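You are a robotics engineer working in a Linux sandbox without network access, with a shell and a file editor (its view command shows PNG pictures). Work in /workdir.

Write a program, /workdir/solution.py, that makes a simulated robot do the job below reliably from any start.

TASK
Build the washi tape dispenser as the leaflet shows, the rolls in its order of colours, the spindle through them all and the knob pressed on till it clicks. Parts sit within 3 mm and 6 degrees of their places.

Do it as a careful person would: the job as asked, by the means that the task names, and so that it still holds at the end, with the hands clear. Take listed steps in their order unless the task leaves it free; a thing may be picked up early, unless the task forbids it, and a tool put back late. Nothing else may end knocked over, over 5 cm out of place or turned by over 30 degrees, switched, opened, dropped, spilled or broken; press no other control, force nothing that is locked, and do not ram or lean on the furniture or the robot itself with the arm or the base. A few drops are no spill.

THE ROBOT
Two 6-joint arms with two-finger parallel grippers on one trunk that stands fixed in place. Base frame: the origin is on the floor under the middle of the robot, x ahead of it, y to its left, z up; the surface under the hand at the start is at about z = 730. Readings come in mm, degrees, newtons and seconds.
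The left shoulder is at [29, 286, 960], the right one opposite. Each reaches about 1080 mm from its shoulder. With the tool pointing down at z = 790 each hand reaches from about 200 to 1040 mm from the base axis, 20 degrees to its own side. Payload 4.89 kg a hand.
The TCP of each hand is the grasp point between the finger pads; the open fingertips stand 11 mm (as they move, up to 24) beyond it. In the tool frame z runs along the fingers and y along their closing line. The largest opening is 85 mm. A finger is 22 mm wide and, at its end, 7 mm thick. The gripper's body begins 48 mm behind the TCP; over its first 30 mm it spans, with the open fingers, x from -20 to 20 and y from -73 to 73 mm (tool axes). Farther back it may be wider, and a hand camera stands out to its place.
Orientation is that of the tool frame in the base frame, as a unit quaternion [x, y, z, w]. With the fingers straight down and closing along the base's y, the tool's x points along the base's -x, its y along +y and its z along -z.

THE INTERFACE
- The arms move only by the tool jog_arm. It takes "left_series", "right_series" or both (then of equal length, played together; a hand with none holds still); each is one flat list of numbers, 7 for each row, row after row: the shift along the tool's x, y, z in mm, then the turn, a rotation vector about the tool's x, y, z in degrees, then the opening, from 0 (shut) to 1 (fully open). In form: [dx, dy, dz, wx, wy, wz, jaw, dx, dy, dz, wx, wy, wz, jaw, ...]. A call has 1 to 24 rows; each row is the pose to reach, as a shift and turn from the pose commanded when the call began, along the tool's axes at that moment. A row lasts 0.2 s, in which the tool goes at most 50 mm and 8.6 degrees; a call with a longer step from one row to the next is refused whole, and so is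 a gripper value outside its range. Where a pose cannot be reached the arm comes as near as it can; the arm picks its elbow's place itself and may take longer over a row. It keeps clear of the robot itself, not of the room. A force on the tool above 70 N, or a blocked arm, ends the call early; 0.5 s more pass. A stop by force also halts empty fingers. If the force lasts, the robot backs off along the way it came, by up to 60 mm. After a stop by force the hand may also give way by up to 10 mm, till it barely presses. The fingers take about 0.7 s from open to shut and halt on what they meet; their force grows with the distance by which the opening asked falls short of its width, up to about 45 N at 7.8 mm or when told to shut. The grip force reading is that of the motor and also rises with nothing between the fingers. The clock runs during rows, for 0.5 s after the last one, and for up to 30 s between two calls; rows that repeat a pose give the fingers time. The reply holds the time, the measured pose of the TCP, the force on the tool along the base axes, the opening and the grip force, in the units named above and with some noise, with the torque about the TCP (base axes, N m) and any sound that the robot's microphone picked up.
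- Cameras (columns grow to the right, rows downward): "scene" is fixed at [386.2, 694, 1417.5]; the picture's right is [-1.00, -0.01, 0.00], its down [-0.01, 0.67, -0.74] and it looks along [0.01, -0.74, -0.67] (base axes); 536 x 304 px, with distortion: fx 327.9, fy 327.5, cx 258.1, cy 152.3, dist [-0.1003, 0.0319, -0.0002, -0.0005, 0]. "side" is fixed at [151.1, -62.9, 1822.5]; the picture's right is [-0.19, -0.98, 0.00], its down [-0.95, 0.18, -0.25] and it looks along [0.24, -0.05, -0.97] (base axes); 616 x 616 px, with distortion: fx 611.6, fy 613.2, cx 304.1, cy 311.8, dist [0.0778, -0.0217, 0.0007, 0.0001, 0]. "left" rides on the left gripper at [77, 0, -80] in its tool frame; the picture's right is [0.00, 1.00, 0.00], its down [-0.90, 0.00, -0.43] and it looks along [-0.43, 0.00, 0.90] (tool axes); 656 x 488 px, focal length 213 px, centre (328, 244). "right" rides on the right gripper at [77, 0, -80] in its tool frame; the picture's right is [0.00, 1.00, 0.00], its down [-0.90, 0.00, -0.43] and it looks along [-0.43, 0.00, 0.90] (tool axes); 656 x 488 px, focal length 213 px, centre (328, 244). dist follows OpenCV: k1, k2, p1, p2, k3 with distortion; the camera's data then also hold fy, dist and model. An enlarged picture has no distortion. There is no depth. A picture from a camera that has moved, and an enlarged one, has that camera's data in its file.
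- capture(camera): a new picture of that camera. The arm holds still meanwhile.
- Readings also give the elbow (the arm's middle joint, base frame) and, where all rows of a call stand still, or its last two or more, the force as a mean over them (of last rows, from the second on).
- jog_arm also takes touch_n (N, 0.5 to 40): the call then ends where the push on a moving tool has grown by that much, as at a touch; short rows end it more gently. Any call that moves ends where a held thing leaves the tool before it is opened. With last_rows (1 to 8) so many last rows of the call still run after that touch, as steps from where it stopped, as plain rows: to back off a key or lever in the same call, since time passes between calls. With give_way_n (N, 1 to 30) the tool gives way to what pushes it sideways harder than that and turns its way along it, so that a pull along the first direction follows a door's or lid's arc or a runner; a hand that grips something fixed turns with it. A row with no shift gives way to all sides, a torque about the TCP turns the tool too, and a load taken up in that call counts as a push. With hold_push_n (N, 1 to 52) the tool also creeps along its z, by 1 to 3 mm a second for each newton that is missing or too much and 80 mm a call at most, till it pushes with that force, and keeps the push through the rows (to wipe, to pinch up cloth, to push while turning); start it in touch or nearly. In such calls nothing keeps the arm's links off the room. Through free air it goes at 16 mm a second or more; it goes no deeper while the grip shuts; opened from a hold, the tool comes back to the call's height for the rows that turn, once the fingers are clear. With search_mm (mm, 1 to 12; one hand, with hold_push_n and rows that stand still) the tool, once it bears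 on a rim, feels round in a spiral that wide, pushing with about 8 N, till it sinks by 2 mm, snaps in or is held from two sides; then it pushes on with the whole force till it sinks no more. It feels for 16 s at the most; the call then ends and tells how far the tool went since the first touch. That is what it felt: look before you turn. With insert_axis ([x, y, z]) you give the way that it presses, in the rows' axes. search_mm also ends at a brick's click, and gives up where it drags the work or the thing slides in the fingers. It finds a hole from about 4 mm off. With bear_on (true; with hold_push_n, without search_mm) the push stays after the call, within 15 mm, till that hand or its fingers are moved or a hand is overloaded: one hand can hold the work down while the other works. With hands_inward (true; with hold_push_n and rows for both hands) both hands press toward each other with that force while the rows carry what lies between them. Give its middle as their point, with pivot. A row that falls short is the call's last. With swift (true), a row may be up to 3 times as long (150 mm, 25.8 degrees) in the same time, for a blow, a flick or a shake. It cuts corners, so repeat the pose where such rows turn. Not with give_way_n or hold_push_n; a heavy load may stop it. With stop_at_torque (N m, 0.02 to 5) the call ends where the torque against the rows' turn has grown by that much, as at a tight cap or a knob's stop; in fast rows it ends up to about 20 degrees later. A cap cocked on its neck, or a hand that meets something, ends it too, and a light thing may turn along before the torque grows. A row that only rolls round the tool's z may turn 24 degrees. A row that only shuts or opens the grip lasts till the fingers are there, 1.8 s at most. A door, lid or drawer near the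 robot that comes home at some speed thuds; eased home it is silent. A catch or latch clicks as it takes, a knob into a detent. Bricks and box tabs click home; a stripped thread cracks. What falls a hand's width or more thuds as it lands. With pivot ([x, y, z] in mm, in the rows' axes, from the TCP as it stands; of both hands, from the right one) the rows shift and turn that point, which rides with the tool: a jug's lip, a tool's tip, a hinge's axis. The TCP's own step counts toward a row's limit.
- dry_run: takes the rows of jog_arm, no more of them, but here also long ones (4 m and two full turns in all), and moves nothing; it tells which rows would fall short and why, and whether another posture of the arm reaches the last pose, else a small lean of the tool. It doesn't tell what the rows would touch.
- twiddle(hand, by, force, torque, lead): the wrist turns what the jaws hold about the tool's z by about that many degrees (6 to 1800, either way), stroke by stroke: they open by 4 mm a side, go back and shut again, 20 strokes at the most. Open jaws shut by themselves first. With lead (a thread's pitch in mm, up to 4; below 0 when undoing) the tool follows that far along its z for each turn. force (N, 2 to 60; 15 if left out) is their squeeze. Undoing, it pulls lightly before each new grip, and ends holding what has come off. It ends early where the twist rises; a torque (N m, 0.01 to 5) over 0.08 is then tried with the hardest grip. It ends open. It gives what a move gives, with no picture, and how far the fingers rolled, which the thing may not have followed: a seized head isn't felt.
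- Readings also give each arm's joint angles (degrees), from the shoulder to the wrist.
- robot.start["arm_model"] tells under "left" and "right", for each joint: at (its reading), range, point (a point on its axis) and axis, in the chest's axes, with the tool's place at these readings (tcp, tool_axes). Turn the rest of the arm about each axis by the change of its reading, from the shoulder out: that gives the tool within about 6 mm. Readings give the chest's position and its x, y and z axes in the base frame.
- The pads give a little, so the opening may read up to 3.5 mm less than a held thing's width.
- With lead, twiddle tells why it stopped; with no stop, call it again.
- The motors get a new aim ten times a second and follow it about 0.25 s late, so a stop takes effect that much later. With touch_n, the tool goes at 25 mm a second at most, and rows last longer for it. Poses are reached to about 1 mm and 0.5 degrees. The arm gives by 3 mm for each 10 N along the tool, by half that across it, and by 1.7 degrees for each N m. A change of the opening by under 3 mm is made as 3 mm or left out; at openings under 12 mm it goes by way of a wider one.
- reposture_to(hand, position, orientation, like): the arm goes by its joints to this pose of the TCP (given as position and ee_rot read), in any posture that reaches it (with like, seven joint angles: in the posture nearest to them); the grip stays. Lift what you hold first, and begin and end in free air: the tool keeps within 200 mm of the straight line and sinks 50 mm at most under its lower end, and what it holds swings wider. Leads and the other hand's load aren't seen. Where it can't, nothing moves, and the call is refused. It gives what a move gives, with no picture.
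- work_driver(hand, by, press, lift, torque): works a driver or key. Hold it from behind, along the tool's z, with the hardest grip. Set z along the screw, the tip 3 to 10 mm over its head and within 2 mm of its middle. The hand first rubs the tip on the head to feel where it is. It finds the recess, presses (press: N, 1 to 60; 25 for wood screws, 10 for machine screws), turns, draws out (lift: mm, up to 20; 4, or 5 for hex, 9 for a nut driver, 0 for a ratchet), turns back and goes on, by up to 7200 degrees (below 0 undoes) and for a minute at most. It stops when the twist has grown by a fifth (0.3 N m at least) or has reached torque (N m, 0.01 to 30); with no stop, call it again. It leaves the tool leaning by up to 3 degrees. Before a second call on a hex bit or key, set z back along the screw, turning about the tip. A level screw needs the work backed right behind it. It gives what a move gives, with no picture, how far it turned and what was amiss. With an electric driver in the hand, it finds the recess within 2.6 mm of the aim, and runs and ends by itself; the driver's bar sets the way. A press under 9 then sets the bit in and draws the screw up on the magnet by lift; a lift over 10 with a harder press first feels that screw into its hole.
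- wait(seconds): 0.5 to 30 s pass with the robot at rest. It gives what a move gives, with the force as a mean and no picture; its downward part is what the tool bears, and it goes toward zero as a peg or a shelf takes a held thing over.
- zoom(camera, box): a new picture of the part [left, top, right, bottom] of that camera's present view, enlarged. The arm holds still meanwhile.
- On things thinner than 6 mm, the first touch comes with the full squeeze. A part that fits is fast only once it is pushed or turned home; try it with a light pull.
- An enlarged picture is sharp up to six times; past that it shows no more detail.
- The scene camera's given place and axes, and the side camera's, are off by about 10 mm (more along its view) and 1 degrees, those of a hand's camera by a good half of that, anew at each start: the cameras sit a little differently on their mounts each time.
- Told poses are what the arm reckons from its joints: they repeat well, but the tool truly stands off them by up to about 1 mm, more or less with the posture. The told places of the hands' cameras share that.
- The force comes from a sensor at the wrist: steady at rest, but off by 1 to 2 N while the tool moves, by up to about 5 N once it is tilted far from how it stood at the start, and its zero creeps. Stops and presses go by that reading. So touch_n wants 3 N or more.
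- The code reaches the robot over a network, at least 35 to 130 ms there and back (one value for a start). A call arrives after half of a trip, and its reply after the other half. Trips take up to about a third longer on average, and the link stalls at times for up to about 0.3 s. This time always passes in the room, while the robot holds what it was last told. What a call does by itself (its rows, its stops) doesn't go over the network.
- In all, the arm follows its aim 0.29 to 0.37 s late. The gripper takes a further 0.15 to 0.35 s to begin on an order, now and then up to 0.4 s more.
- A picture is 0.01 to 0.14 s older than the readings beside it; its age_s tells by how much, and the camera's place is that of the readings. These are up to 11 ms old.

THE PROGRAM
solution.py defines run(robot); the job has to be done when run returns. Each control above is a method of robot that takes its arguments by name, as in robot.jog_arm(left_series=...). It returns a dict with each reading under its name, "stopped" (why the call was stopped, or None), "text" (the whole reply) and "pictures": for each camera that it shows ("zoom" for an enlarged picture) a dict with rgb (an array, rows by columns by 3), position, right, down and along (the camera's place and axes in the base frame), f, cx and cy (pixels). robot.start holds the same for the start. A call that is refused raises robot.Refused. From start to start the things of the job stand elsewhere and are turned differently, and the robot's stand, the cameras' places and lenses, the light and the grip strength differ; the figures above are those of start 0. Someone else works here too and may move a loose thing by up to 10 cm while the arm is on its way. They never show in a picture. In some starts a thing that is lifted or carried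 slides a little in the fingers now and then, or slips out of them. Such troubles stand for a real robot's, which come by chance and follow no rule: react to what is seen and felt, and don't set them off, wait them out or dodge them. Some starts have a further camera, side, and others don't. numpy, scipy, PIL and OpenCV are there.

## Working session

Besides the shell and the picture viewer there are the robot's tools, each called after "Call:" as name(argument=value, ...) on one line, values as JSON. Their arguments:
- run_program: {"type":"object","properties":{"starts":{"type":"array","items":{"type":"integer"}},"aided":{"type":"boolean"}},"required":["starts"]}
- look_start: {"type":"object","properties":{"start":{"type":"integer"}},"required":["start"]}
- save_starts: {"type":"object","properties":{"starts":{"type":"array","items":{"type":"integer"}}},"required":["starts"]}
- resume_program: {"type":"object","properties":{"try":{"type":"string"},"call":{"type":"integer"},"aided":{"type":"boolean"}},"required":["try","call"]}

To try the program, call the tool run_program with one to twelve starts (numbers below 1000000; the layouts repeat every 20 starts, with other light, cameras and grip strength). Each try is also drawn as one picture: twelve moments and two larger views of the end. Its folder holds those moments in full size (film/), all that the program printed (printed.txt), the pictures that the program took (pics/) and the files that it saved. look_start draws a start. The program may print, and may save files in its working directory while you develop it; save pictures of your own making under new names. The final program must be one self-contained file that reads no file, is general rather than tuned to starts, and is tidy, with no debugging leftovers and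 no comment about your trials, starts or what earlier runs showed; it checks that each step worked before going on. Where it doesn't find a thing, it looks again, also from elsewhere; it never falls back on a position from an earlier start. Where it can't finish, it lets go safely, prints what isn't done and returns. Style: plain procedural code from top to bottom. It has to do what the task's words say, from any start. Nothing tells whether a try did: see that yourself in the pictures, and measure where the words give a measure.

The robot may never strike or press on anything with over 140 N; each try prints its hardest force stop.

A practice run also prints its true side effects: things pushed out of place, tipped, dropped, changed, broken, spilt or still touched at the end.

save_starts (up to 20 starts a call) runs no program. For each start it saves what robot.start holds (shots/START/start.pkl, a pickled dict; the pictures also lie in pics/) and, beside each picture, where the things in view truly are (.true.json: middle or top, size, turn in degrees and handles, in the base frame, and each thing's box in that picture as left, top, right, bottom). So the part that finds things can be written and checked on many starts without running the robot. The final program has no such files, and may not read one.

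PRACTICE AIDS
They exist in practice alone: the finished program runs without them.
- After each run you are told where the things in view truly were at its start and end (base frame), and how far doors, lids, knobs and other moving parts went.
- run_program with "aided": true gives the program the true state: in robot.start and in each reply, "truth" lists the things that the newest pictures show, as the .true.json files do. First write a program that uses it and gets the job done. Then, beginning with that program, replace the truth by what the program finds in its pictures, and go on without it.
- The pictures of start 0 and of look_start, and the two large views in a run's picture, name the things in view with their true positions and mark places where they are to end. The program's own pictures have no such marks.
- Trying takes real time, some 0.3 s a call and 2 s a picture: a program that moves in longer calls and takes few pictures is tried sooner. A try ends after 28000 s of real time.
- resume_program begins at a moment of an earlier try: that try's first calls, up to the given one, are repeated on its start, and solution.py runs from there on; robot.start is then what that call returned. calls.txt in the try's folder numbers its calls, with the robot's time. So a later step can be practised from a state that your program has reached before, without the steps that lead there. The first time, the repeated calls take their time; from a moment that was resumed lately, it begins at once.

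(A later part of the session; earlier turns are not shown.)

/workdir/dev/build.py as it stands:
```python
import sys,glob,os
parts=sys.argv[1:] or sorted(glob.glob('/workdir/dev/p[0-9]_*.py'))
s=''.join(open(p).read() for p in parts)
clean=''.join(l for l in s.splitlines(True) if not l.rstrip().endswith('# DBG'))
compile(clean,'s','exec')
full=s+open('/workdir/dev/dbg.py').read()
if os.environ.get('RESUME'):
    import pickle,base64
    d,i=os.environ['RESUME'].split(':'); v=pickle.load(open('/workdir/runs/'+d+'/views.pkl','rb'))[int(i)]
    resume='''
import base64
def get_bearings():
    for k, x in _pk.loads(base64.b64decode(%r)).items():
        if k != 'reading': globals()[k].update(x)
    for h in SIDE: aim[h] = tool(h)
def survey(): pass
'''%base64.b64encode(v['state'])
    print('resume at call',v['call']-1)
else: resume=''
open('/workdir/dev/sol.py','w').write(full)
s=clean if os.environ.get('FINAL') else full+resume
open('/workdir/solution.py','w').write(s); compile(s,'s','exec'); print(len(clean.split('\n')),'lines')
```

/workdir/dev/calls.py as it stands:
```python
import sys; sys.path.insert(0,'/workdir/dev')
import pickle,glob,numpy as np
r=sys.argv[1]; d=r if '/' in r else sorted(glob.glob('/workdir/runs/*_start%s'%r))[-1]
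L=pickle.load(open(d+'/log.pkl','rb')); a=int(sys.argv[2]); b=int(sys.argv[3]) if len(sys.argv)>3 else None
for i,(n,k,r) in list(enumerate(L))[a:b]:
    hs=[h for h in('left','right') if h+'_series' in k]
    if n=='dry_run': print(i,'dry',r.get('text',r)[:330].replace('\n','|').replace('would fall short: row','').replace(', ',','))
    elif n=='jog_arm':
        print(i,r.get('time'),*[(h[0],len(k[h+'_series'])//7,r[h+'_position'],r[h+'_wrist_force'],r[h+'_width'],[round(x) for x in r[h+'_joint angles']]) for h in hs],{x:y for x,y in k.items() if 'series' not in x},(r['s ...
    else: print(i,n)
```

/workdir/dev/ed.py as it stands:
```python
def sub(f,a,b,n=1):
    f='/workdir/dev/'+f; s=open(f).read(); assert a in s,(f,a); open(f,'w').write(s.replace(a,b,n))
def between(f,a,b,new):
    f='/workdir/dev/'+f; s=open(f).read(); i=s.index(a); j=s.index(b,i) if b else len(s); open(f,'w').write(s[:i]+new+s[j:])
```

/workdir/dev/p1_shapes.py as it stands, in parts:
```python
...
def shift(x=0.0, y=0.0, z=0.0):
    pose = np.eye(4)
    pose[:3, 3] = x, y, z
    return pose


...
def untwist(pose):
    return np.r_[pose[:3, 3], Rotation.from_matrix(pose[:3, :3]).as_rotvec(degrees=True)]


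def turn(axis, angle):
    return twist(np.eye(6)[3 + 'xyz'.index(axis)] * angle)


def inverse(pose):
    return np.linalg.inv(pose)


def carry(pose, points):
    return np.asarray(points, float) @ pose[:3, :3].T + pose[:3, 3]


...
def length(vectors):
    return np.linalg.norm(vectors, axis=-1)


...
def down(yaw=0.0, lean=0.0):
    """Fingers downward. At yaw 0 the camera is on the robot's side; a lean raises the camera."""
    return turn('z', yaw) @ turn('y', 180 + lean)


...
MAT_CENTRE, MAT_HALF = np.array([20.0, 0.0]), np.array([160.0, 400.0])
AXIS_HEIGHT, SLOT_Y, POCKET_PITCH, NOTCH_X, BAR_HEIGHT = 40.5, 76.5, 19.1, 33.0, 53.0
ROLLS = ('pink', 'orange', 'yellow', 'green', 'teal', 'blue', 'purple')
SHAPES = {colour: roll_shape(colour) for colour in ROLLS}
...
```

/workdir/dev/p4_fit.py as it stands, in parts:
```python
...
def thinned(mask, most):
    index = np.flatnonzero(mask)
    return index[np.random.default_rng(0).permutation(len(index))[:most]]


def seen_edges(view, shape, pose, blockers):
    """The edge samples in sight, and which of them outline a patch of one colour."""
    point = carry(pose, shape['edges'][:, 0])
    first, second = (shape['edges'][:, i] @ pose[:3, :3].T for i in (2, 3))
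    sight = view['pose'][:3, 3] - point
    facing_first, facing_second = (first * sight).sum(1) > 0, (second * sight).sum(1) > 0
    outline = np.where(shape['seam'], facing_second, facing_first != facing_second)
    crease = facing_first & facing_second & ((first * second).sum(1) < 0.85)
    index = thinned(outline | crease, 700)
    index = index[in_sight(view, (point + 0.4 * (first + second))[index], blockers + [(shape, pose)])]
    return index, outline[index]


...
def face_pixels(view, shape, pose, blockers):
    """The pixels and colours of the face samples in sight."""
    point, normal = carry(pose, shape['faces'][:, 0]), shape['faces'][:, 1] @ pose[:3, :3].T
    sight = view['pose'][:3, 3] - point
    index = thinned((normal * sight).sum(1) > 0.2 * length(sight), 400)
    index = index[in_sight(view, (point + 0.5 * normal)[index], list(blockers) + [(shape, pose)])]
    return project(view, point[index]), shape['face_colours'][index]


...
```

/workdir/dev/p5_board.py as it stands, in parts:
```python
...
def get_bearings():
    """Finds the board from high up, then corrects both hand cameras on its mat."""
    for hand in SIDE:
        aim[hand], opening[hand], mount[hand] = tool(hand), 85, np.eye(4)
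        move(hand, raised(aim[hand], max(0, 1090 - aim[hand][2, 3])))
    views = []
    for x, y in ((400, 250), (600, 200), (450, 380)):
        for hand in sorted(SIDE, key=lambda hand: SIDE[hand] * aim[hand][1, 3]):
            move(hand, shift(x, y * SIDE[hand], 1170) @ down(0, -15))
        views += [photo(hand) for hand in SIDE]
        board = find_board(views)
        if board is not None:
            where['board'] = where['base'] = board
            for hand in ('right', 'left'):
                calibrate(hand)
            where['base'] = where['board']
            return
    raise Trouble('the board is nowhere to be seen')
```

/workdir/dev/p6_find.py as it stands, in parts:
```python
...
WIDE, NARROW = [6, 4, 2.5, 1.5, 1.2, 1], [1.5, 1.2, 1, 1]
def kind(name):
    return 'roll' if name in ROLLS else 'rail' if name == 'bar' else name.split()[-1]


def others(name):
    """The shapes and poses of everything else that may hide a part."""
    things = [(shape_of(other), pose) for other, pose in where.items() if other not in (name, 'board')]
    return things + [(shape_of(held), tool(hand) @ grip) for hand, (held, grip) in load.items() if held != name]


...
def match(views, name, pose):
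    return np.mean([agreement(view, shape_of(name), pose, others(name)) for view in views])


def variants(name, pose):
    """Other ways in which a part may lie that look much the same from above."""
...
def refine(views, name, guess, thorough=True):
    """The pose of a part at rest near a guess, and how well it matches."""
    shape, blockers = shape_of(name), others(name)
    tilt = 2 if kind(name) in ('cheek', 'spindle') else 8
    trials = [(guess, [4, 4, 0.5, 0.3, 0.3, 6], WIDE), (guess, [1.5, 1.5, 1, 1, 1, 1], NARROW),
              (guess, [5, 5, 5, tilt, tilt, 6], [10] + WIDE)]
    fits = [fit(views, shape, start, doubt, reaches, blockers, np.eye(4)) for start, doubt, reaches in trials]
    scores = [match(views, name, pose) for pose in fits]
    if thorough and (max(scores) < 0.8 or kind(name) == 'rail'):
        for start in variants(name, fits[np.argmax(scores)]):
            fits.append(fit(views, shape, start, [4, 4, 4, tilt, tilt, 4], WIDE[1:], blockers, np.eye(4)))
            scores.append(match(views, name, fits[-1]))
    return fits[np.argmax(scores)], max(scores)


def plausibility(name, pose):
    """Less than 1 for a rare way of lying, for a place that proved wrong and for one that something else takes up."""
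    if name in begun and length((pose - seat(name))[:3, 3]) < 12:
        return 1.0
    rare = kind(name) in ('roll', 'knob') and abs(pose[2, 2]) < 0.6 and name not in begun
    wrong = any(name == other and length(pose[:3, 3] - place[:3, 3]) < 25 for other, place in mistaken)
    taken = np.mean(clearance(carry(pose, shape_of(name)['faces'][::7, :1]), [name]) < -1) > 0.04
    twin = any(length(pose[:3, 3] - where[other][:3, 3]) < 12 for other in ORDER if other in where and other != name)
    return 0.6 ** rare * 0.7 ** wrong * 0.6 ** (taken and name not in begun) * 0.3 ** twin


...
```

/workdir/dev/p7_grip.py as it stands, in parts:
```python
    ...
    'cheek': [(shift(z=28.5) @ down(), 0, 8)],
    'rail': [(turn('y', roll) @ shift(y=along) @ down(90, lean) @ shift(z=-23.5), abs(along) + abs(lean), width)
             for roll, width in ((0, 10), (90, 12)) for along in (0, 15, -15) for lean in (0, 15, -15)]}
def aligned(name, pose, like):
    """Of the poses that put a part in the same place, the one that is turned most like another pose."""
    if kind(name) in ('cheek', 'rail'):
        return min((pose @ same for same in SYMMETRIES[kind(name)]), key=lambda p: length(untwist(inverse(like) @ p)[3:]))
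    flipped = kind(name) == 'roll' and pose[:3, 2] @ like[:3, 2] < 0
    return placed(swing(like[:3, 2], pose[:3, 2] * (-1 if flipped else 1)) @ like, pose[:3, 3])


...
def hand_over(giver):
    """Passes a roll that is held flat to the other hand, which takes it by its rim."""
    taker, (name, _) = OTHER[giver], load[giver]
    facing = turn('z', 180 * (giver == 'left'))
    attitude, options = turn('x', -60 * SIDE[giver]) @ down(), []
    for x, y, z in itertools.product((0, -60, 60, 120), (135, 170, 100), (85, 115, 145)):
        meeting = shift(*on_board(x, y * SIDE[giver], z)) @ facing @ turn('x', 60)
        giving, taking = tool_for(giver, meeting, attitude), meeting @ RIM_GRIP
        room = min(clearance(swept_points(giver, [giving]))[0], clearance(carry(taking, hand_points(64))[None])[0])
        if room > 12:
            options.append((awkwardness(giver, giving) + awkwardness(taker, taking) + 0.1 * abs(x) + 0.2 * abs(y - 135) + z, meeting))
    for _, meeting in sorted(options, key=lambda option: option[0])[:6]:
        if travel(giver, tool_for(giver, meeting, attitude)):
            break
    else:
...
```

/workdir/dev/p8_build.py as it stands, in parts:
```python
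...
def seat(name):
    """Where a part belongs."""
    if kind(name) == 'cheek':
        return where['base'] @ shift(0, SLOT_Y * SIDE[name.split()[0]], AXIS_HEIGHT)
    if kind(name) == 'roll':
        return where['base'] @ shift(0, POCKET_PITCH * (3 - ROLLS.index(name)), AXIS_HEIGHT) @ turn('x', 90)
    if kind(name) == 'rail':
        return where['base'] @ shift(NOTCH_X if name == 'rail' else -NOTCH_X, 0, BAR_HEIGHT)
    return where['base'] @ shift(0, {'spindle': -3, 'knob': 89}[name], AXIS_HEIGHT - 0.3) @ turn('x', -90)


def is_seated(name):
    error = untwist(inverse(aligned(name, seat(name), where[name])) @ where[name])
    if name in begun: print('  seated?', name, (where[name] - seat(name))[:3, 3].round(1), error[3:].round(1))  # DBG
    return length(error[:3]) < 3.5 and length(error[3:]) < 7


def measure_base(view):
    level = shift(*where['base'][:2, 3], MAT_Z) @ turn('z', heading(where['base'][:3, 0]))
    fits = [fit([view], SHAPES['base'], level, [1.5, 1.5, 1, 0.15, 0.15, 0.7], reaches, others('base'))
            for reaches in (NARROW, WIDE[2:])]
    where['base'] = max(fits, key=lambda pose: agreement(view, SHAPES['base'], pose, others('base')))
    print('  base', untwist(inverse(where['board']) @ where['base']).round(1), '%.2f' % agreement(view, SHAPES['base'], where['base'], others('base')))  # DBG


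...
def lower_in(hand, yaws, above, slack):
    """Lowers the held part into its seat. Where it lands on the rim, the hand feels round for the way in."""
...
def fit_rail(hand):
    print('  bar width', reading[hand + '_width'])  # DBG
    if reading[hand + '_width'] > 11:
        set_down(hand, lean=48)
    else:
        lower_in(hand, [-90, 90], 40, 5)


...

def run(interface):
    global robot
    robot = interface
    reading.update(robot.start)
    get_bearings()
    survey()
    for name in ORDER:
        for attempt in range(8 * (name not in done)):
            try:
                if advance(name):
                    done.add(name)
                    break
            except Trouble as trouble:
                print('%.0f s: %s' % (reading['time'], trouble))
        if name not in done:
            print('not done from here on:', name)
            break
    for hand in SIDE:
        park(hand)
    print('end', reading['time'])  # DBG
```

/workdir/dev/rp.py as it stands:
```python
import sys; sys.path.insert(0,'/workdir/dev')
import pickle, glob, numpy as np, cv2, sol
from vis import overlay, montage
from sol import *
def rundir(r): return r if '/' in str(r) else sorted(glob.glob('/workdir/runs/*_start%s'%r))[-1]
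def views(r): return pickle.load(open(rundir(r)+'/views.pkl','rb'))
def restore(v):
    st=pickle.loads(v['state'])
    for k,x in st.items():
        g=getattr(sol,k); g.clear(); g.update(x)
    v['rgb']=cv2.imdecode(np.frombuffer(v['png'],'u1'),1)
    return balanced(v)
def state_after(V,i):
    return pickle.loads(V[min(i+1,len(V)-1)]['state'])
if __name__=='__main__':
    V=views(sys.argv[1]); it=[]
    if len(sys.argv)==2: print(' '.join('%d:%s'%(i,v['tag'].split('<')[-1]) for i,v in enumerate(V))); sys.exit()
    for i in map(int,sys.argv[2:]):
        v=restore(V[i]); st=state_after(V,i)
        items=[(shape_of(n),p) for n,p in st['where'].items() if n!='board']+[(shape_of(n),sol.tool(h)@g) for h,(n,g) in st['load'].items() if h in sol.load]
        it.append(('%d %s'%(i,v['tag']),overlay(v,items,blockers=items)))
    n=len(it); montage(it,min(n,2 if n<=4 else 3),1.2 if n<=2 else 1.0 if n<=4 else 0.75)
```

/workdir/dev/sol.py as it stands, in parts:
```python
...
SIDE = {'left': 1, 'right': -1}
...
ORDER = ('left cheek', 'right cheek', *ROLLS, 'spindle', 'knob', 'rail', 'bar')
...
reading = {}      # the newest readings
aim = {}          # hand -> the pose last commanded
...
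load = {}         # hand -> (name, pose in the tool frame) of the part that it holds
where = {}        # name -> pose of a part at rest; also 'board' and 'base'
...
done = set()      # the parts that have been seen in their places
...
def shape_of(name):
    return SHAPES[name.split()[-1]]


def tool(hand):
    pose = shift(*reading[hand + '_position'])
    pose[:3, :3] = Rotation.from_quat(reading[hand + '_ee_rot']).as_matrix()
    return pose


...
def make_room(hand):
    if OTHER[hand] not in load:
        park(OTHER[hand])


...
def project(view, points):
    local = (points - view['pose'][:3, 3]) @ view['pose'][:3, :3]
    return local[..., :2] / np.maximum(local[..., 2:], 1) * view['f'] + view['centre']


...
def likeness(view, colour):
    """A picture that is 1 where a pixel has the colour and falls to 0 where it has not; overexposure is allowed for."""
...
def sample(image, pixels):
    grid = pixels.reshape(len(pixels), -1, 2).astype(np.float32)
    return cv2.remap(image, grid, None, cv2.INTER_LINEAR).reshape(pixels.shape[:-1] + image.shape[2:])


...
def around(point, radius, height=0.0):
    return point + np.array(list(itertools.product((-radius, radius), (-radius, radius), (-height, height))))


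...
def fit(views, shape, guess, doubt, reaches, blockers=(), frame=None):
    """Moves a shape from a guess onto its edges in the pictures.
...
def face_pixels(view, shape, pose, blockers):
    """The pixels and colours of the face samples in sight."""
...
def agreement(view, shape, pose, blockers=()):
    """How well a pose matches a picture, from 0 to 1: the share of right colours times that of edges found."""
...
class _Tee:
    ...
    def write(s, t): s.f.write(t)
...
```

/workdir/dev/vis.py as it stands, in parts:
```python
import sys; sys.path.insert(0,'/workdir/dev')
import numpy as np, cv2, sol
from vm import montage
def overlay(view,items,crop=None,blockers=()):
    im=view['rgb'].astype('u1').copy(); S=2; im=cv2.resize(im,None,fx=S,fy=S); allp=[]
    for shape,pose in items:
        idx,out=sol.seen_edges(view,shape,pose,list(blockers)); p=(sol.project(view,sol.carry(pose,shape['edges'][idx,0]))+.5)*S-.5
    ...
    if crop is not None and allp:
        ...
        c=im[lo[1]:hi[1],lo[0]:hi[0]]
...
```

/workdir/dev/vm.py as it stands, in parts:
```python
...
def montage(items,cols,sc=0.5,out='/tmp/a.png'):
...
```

View /tmp/b.png

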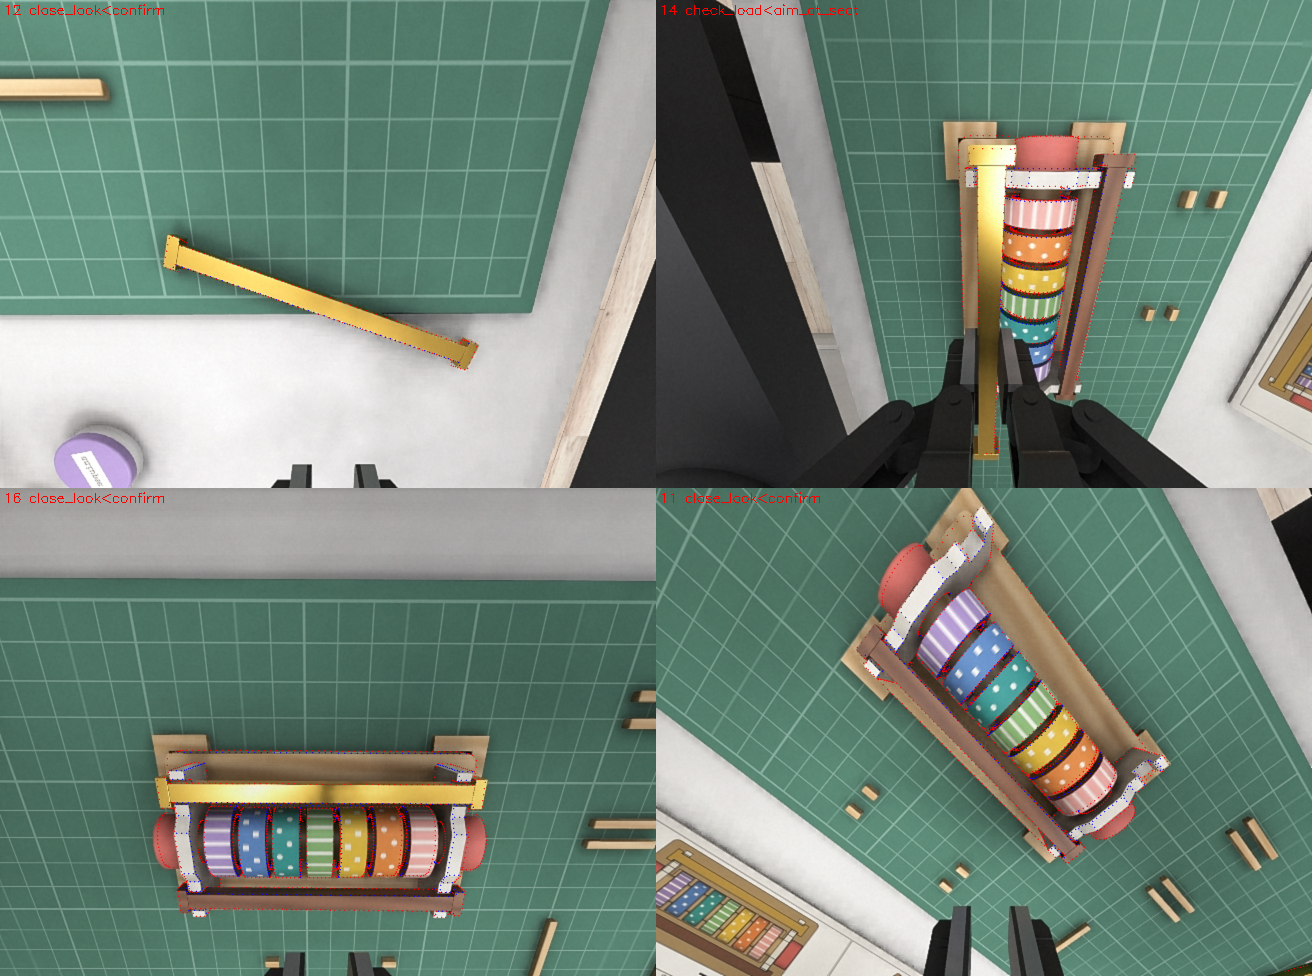

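```bash
cd /workdir; python3 dev/calls.py 3 96 118 | cut -c1-170; python3 - <<'E'
import json,glob
for n in range(20):
    seen={}
    for f in glob.glob('/workdir/shots/%d/pics/*.true.json'%n):
        d=json.load(open(f)); d=d if isinstance(d,list) else d.get('things',d)
        for t in d:
            if any(k in t['name'] for k in('bar','rail','knob','spindle','washi')) and (t.get('tilt',0) not in (0,) and not('spindle' in t['name'] and t['tilt']==90) or t['centre'][2]<742): seen[t['name']]=(t['centre'][2],t.get('tilt'),t.get('foot_top_z'))
    print(n,{k.split()[0]+k.split()[-1]:v for k,v in seen.items()})
E
```

```text
96 zoom
97 dry every row is in reach
98 927.2 ('l', 1, [337.9, 214.0, 810.5], [-0.1, 0.4, -0.3], 23.9, [22, 4, 0, 145, 150, 101, 2]) {} 
99 930.3 ('l', 12, [342.3, 221.3, 766.3], [-0.6, 0.3, -0.7], 23.9, [20, 14, 0, 147, 162, 101, 1]) {'touch_n': 5} 
100 931.8 ('l', 1, [342.3, 221.2, 766.1], [-2.3, 0.4, 5.1], 9.9, [20, 14, 0, 147, 162, 101, 1]) {} 
101 933.3 ('l', 4, [341.9, 221.8, 796.0], [-0.7, 0.3, -1.6], 9.9, [20, 7, 0, 146, 154, 101, 1]) {} 
102 dry every row is in reach
103 937.3 ('l', 16, [333.9, -169.3, 859.2], [-0.7, 0.1, -0.9], 9.9, [53, 30, 0, 95, 125, 90, -37]) {} 
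104 zoom
105 938.6 ('l', 1, [332.7, -167.5, 858.6], [-0.4, 0.2, -1.2], 9.9, [53, 30, 0, 96, 126, 90, -37]) {} 
106 940.5 ('l', 6, [333.1, -167.8, 841.1], [-1.1, 0.4, -0.7], 9.9, [53, 31, 0, 96, 129, 90, -37]) {'touch_n': 4.0} 
107 942.0 ('l', 4, [333.2, -167.6, 831.8], [-0.5, 0.2, -0.9], 9.9, [53, 32, 0, 97, 130, 90, -37]) {'touch_n': 4.0} 
108 943.9 ('l', 7, [333.0, -168.3, 821.6], [-0.6, -0.5, -1.3], 9.9, [53, 33, 0, 97, 131, 90, -37]) {'touch_n': 4.0} stopped in row 7 (left hand): the force on the tool ch
109 945.4 ('l', 4, [332.9, -168.0, 858.2], [-0.5, 0.2, -1.4], 9.9, [53, 30, 0, 96, 126, 90, -37]) {} 
110 zoom
111 946.8 ('l', 1, [333.0, -168.2, 858.1], [-0.5, 0.0, -1.5], 9.9, [53, 31, 0, 94, 124, 90, -37]) {} 
112 948.6 ('l', 6, [333.1, -168.1, 842.2], [-0.6, 0.1, -0.8], 9.9, [53, 32, 0, 95, 126, 90, -37]) {'touch_n': 4.0} 
113 950.1 ('l', 4, [333.3, -168.1, 831.5], [-1.1, 0.2, -0.7], 9.9, [53, 33, 0, 96, 128, 90, -37]) {'touch_n': 4.0} 
114 952.1 ('l', 6, [333.3, -168.5, 818.9], [-0.5, 0.1, -0.7], 9.9, [53, 34, 0, 96, 130, 90, -37]) {'touch_n': 4.0} stopped in row 6 (left hand): the force on the tool cha
115 953.9 ('l', 1, [333.0, -168.3, 819.0], [-0.9, -0.1, -0.2], 15.2, [53, 34, 0, 96, 129, 90, -37]) {} 
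116 955.4 ('l', 4, [332.6, -168.0, 859.3], [-0.6, 0.2, -0.9], 15.2, [53, 30, 0, 94, 124, 90, -37]) {} 
117 dry every row is in reach
0 {'pinkroll': (745.0, 22, [727.0, 763.0])}
1 {'orangeroll': (743.0, 16, [728.0, 759.0]), 'blueroll': (744.0, 18, [729.0, 758.0]), 'goldbar': (751.0, 5, [738.0, 763.0])}
2 {'purpleroll': (743.0, 15, [728.0, 758.0]), 'goldbar': (739.0, 35, [729.0, 748.0]), 'woodenrail': (748.0, 4, [736.0, 761.0])}
3 {'tealroll': (743.0, 15, [729.0, 757.0])}
4 {'tealroll': (743.0, 16, [729.0, 757.0]), 'purpleroll': (743.0, 15, [728.0, 758.0]), 'woodenrail': (746.0, 4, [734.0, 759.0])}
5 {'yellowroll': (743.0, 14, [728.0, 757.0]), 'goldbar': (744.0, 90, [735.0, 754.0])}
6 {'tealroll': (744.0, 17, [728.0, 759.0])}
7 {'yellowroll': (743.0, 16, [728.0, 758.0]), 'greenroll': (744.0, 19, [728.0, 760.0]), 'woodenrail': (746.0, 11, [730.0, 762.0])}
8 {'purpleroll': (742.0, 13, [729.0, 756.0])}
9 {}
10 {'pinkroll': (744.0, 18, [729.0, 759.0])}
11 {'orangeroll': (742.0, 14, [728.0, 757.0]), 'greenroll': (744.0, 20, [728.0, 761.0]), 'purpleroll': (743.0, 15, [728.0, 758.0]), 'goldbar': (743.0, 11, [730.0, 756.0])}
12 {'yellowroll': (743.0, 16, [728.0, 758.0]), 'greenroll': (744.0, 20, [730.0, 759.0]), 'woodenrail': (743.0, 5, [730.0, 757.0])}
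13 {'woodenrail': (750.0, 14, [732.0, 767.0]), 'redknob': (743.0, 17, [730.0, 756.0])}
14 {'pinkroll': (744.0, 17, [727.0, 760.0]), 'blueroll': (743.0, 15, [730.0, 756.0]), 'woodenrail': (748.0, 4, [736.0, 760.0])}
15 {'purpleroll': (744.0, 18, [727.0, 760.0])}
16 {'woodenrail': (738.0, 90, [730.0, 746.0])}
17 {'yellowroll': (744.0, 17, [728.0, 759.0]), 'tealroll': (745.0, 22, [727.0, 763.0]), 'woodenrail': (749.0, 3, [738.0, 760.0])}
18 {'greenroll': (744.0, 18, [727.0, 760.0]), 'blueroll': (744.0, 19, [728.0, 760.0]), 'woodenrail': (746.0, 23, [730.0, 762.0])}
19 {'blueroll': (742.0, 14, [728.0, 757.0])}
```

```bash
cd /workdir; cat > dev/t17.py <<'E'
from rp import *
np.set_printoptions(suppress=True,precision=2)
V=views(3); it=[]
for i,true in ((12,shift(343.5,224.3,744)@turn('z',71)),(13,shift(343.5,224.3,744)@turn('z',71)),(16,shift(332.7,-170,792)),(17,shift(332.7,-170,792)),(22,shift(332.7,-170,792))):
    v=restore(V[i]); sh=shape_of('bar'); bl=others('bar')
    for d,r in (([4,4,.5,.3,.3,6],WIDE),([1.5,1.5,.5,.3,.3,1],NARROW),([5,5,5,8,8,6],[10]+WIDE)):
        p=fit([v],sh,true,d,r,bl,np.eye(4))
        px,c=face_pixels(v,sh,p,bl); painted=sample(likeness(v,'gold'),px).mean()
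        print(i,untwist(inverse(true)@p).round(1),'%.2f painted %.2f'%(agreement(v,sh,p,bl),painted))
        if r is NARROW: 
            o=overlay(v,[(sh,p)],blockers=bl); c=project(v,carry(p,[[0,-87,0],[0,87,0]])).astype(int)
            for x,y in c:
                x=min(max(x,50),606);y=min(max(y,40),448); it.append((str(i),cv2.resize(v['rgb'][y-40:y+40,x-50:x+50],None,fx=3,fy=3,interpolation=cv2.INTER_CUBIC)))
montage(it,4,1)
E
cd dev; python3 t17.py
```

```text
12 [ 0.4 -0.2 -0.1 -0.  -0.  -0. ] 0.57 painted 0.99
12 [ 0.4 -0.1 -0.1 -0.  -0.  -0. ] 0.57 painted 0.99
12 [ 0.6 -0.5 -0.9  0.5 -1.   0.1] 0.61 painted 0.99
13 [-0.  -0.8 -0.   0.  -0.  -0. ] 0.65 painted 0.98
13 [-0.  -0.6 -0.   0.  -0.  -0. ] 0.65 painted 0.98
13 [  1.8   0.   -2.7  -2.2 -11.2  -0.3] 0.85 painted 0.96
16 [ 0.7 -0.1  0.   0.   0.  -0. ] 0.81 painted 0.99
16 [ 0.7 -0.1  0.   0.   0.  -0. ] 0.81 painted 0.99
16 [ 0.9 -0.8 -1.2  0.3  0.3  0. ] 0.80 painted 0.99
17 [ 0.4  0.  -0.   0.   0.  -0.1] 0.86 painted 0.99
17 [ 0.4  0.1 -0.   0.   0.  -0.1] 0.86 painted 0.99
17 [ 0.5 -0.2 -0.7 -0.3  0.6 -0.1] 0.87 painted 0.99
22 [ 0.6 -0.  -0.   0.   0.  -0. ] 0.79 painted 0.94
22 [ 0.6 -0.  -0.   0.   0.  -0. ] 0.79 painted 0.94
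22 [ 0.8 -0.9 -1.4  0.6  0.3  0. ] 0.77 painted 0.94
```

View /tmp/a.png

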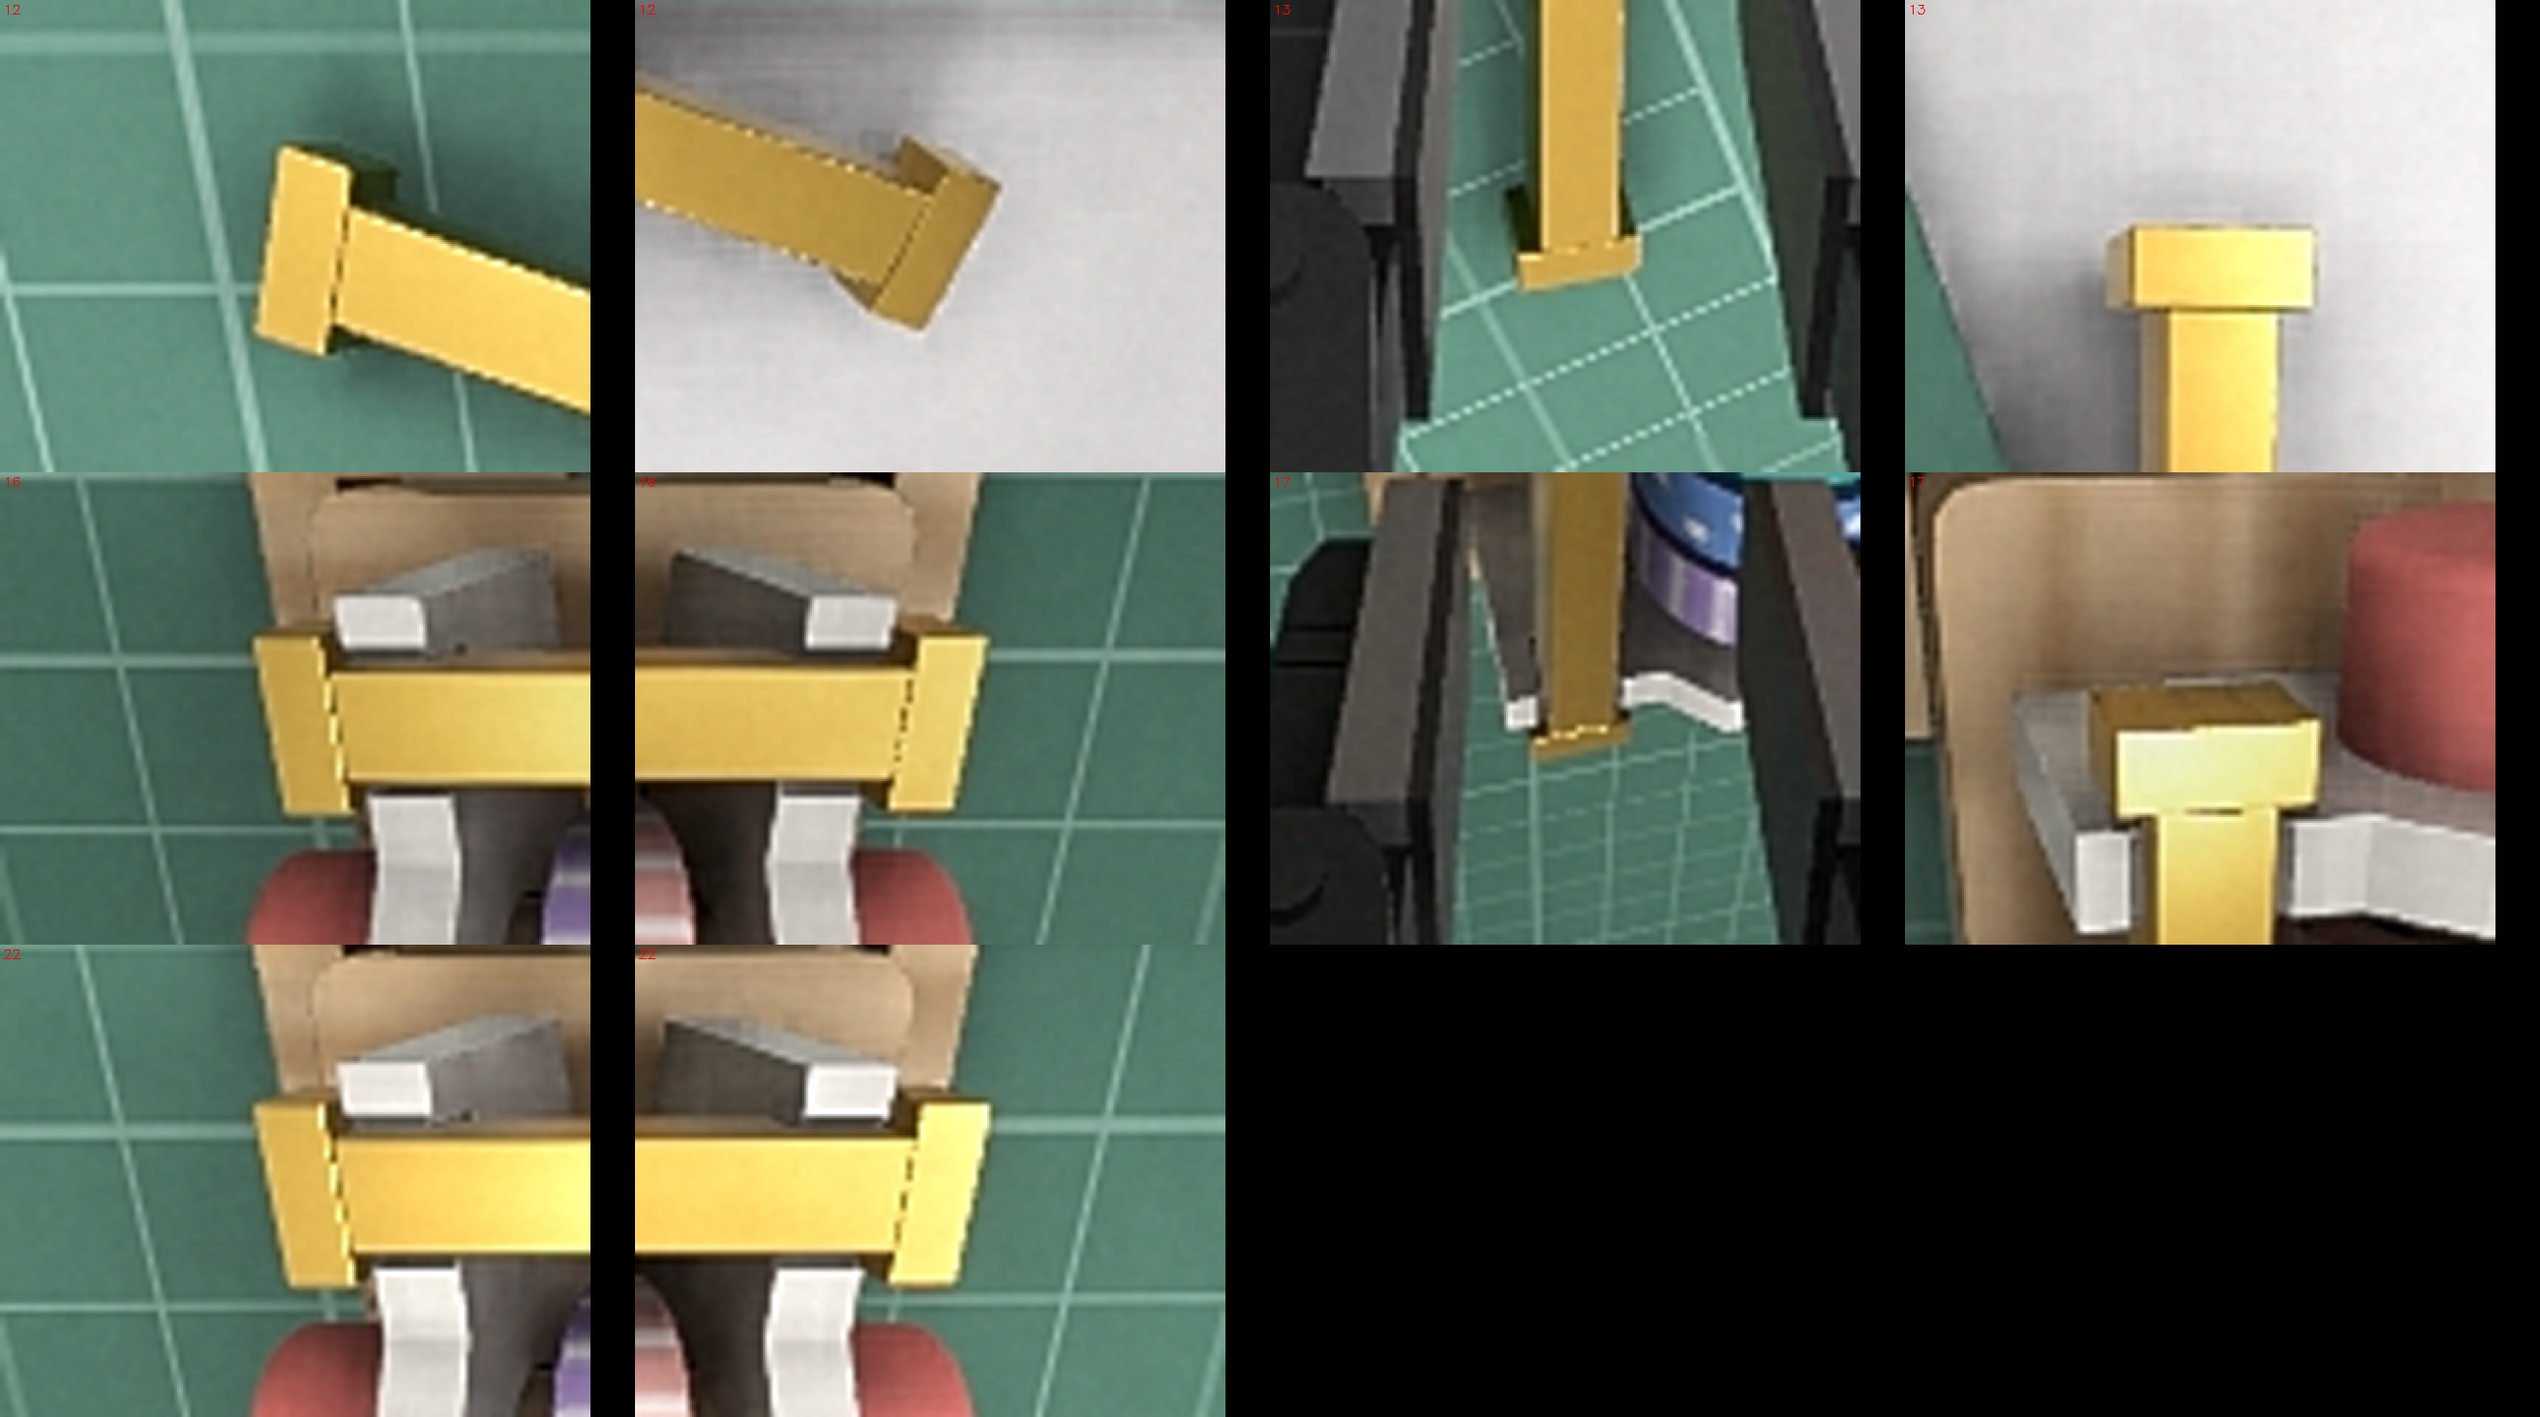

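```bash
cd /workdir/dev
python3 - <<'E'
from ed import *
sub('p1_shapes.py',"= 40.5, 76.5, 19.1, 33.0, 53.0","= 41.0, 76.5, 19.1, 33.0, 54.0")
sub('p8_build.py',"{'spindle': -3, 'knob': 89}[name], AXIS_HEIGHT - 0.3)","{'spindle': -3.5, 'knob': 87.5}[name], AXIS_HEIGHT - 0.5)")
sub('p4_fit.py','''def seen_edges(''','''def facing(shape, normals, sight, least=0.0):
    """Which faces show their colour to the camera. The sides of the shiny bar only mirror what is around."""
    return ((normals * sight).sum(1) > least * length(sight)) & ((normals[:, 2] > 0.4) | (shape is not SHAPES['bar']))


def seen_edges(''')
sub('p4_fit.py',"(first * sight).sum(1) > 0, (second * sight).sum(1) > 0","facing(shape, first, sight), facing(shape, second, sight)")
sub('p4_fit.py',"thinned((normal * sight).sum(1) > 0.2 * length(sight), 400)","thinned(facing(shape, normal, sight, 0.2), 400)")
between('p6_find.py',"    fits = [fit(views, shape, start, doubt","def plausibility",'''    fits = [fit(views, shape, start, doubt, reaches, blockers, np.eye(4)) for start, doubt, reaches in trials]
    scores = [match(views, name, pose) * weight for pose, weight in zip(fits, (1, 1, 0.96))]
    if thorough and (max(scores) < 0.8 or kind(name) == 'rail'):
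        for start in variants(name, fits[np.argmax(scores)]):
            fits.append(fit(views, shape, start, [4, 4, 4, tilt, tilt, 4], WIDE[1:], blockers, np.eye(4)))
            scores.append(match(views, name, fits[-1]) * 0.92)
    return fits[np.argmax(scores)], max(scores)


''')
sub('p7_grip.py',"down(90, lean) @ shift(z=-23.5)","down(90, lean) @ shift(z=-21.5)")
sub('p8_build.py',"lower_in(hand, [-90, 90], 40, 5)","lower_in(hand, [-90, 90], 40, 4.5)")
between('p8_build.py',"def is_seated(","def measure_base",'''def is_seated(name):
    """Whether a part lies in its place, as far as a picture from above can tell."""
    error = untwist(inverse(aligned(name, seat(name), where[name])) @ where[name])
    offset = (where[name] - seat(name))[:3, 3]
    if name in begun: print('  seated?', name, offset.round(1), error[3:].round(1))  # DBG
    return length(offset * [1, 1, 0.7]) < 3.5 and length(error[3:] * [1, 0.2 if kind(name) == 'rail' else 1, 1]) < 7


''')
sub('p7_grip.py',"    facing = turn('z', 180 * (giver == 'left'))\n","    make_room(giver)\n")
sub('p7_grip.py',"@ facing @ turn('x', 60)","@ turn('z', 180 * (giver == 'left')) @ turn('x', 60)")
between('p8_build.py','def run(interface)',None,'''def attempt(step, *arguments):
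    """Runs a step and gives its result; where it runs into trouble, says so and gives None."""
    try:
        return step(*arguments)
    except (Trouble, robot.Refused) as trouble:
        print('%.0f s: %s' % (reading['time'], trouble))


def build_in(name):
    """Works at a part until it is seen in its place. One that stays in the hand through troubles is taken anew."""
    troubles = 0
    for _ in range(12):
        outcome = attempt(advance, name)
        if outcome:
            return True
        troubles = troubles + 1 if outcome is None and load else 0
        if troubles > 1:
            attempt(set_down, next(iter(load)))
    return False


def run(interface):
    global robot
    robot = interface
    reading.update(robot.start)
    left_to_do = list(ORDER)
    if any(attempt(get_bearings) for _ in range(2)):
        attempt(survey)
        while left_to_do and build_in(left_to_do[0]):
            done.add(left_to_do.pop(0))
        for hand in list(load):
            attempt(set_down, hand)
        for hand in SIDE:
            attempt(park, hand)
    print('Not done: ' + ', '.join(left_to_do) if left_to_do else 'The dispenser is built.')
    print('end', reading['time'])  # DBG
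''')
sub('p8_build.py',"    left_to_do = list(ORDER)\n","    left_to_do = list(ORDER)\n    left_to_do = [n for n in ORDER if n not in globals().get('SKIP', ())]  # DBG\n")
sub('p5_board.py',"            where['base'] = where['board']\n            return\n","            where['base'] = where['board']\n            return True\n")
s=open('build.py').read()
s=s.replace("    for h in SIDE: aim[h] = tool(h)\n","    for h in SIDE: aim[h] = tool(h)\n    return True\nSKIP = %r\n").replace("%base64.b64encode(v['state'])","%(base64.b64encode(v['state']),list(pickle.loads(v['state'])['done']))")
open('build.py','w').write(s)
E
python3 build.py; python3 t17.py
```

```text
1410 lines
12 [ 0.3 -0.2 -0.1 -0.   0.   0. ] 0.93 painted 1.00
12 [ 0.3 -0.1 -0.  -0.   0.   0. ] 0.92 painted 1.00
12 [ 0.2 -0.2 -0.5 -0.   2.   0. ] 0.95 painted 1.00
13 [-0.1 -0.4 -0.   0.   0.   0. ] 0.92 painted 1.00
13 [-0.1 -0.3 -0.   0.   0.   0. ] 0.92 painted 1.00
13 [ 0.1 -0.3 -1.2 -0.8  0.5 -0.2] 0.93 painted 1.00
16 [ 0.7 -0.1  0.   0.   0.  -0. ] 0.92 painted 0.99
16 [ 0.6 -0.1  0.   0.   0.  -0. ] 0.92 painted 0.99
16 [ 0.3 -0.3 -0.   0.4  3.3  0.1] 0.94 painted 0.99
17 [ 0.4  0.2 -0.   0.   0.  -0.1] 0.87 painted 0.99
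17 [ 0.4  0.2 -0.   0.   0.  -0.1] 0.87 painted 0.99
17 [ 0.5  0.1 -0.4 -0.1  0.2 -0.1] 0.87 painted 0.99
22 [ 0.5 -0.  -0.   0.   0.  -0.1] 0.87 painted 0.94
22 [ 0.5 -0.  -0.   0.   0.  -0.1] 0.87 painted 0.94
22 [ 0.2 -0.3 -0.3  0.4  4.2  0. ] 0.90 painted 0.94
```

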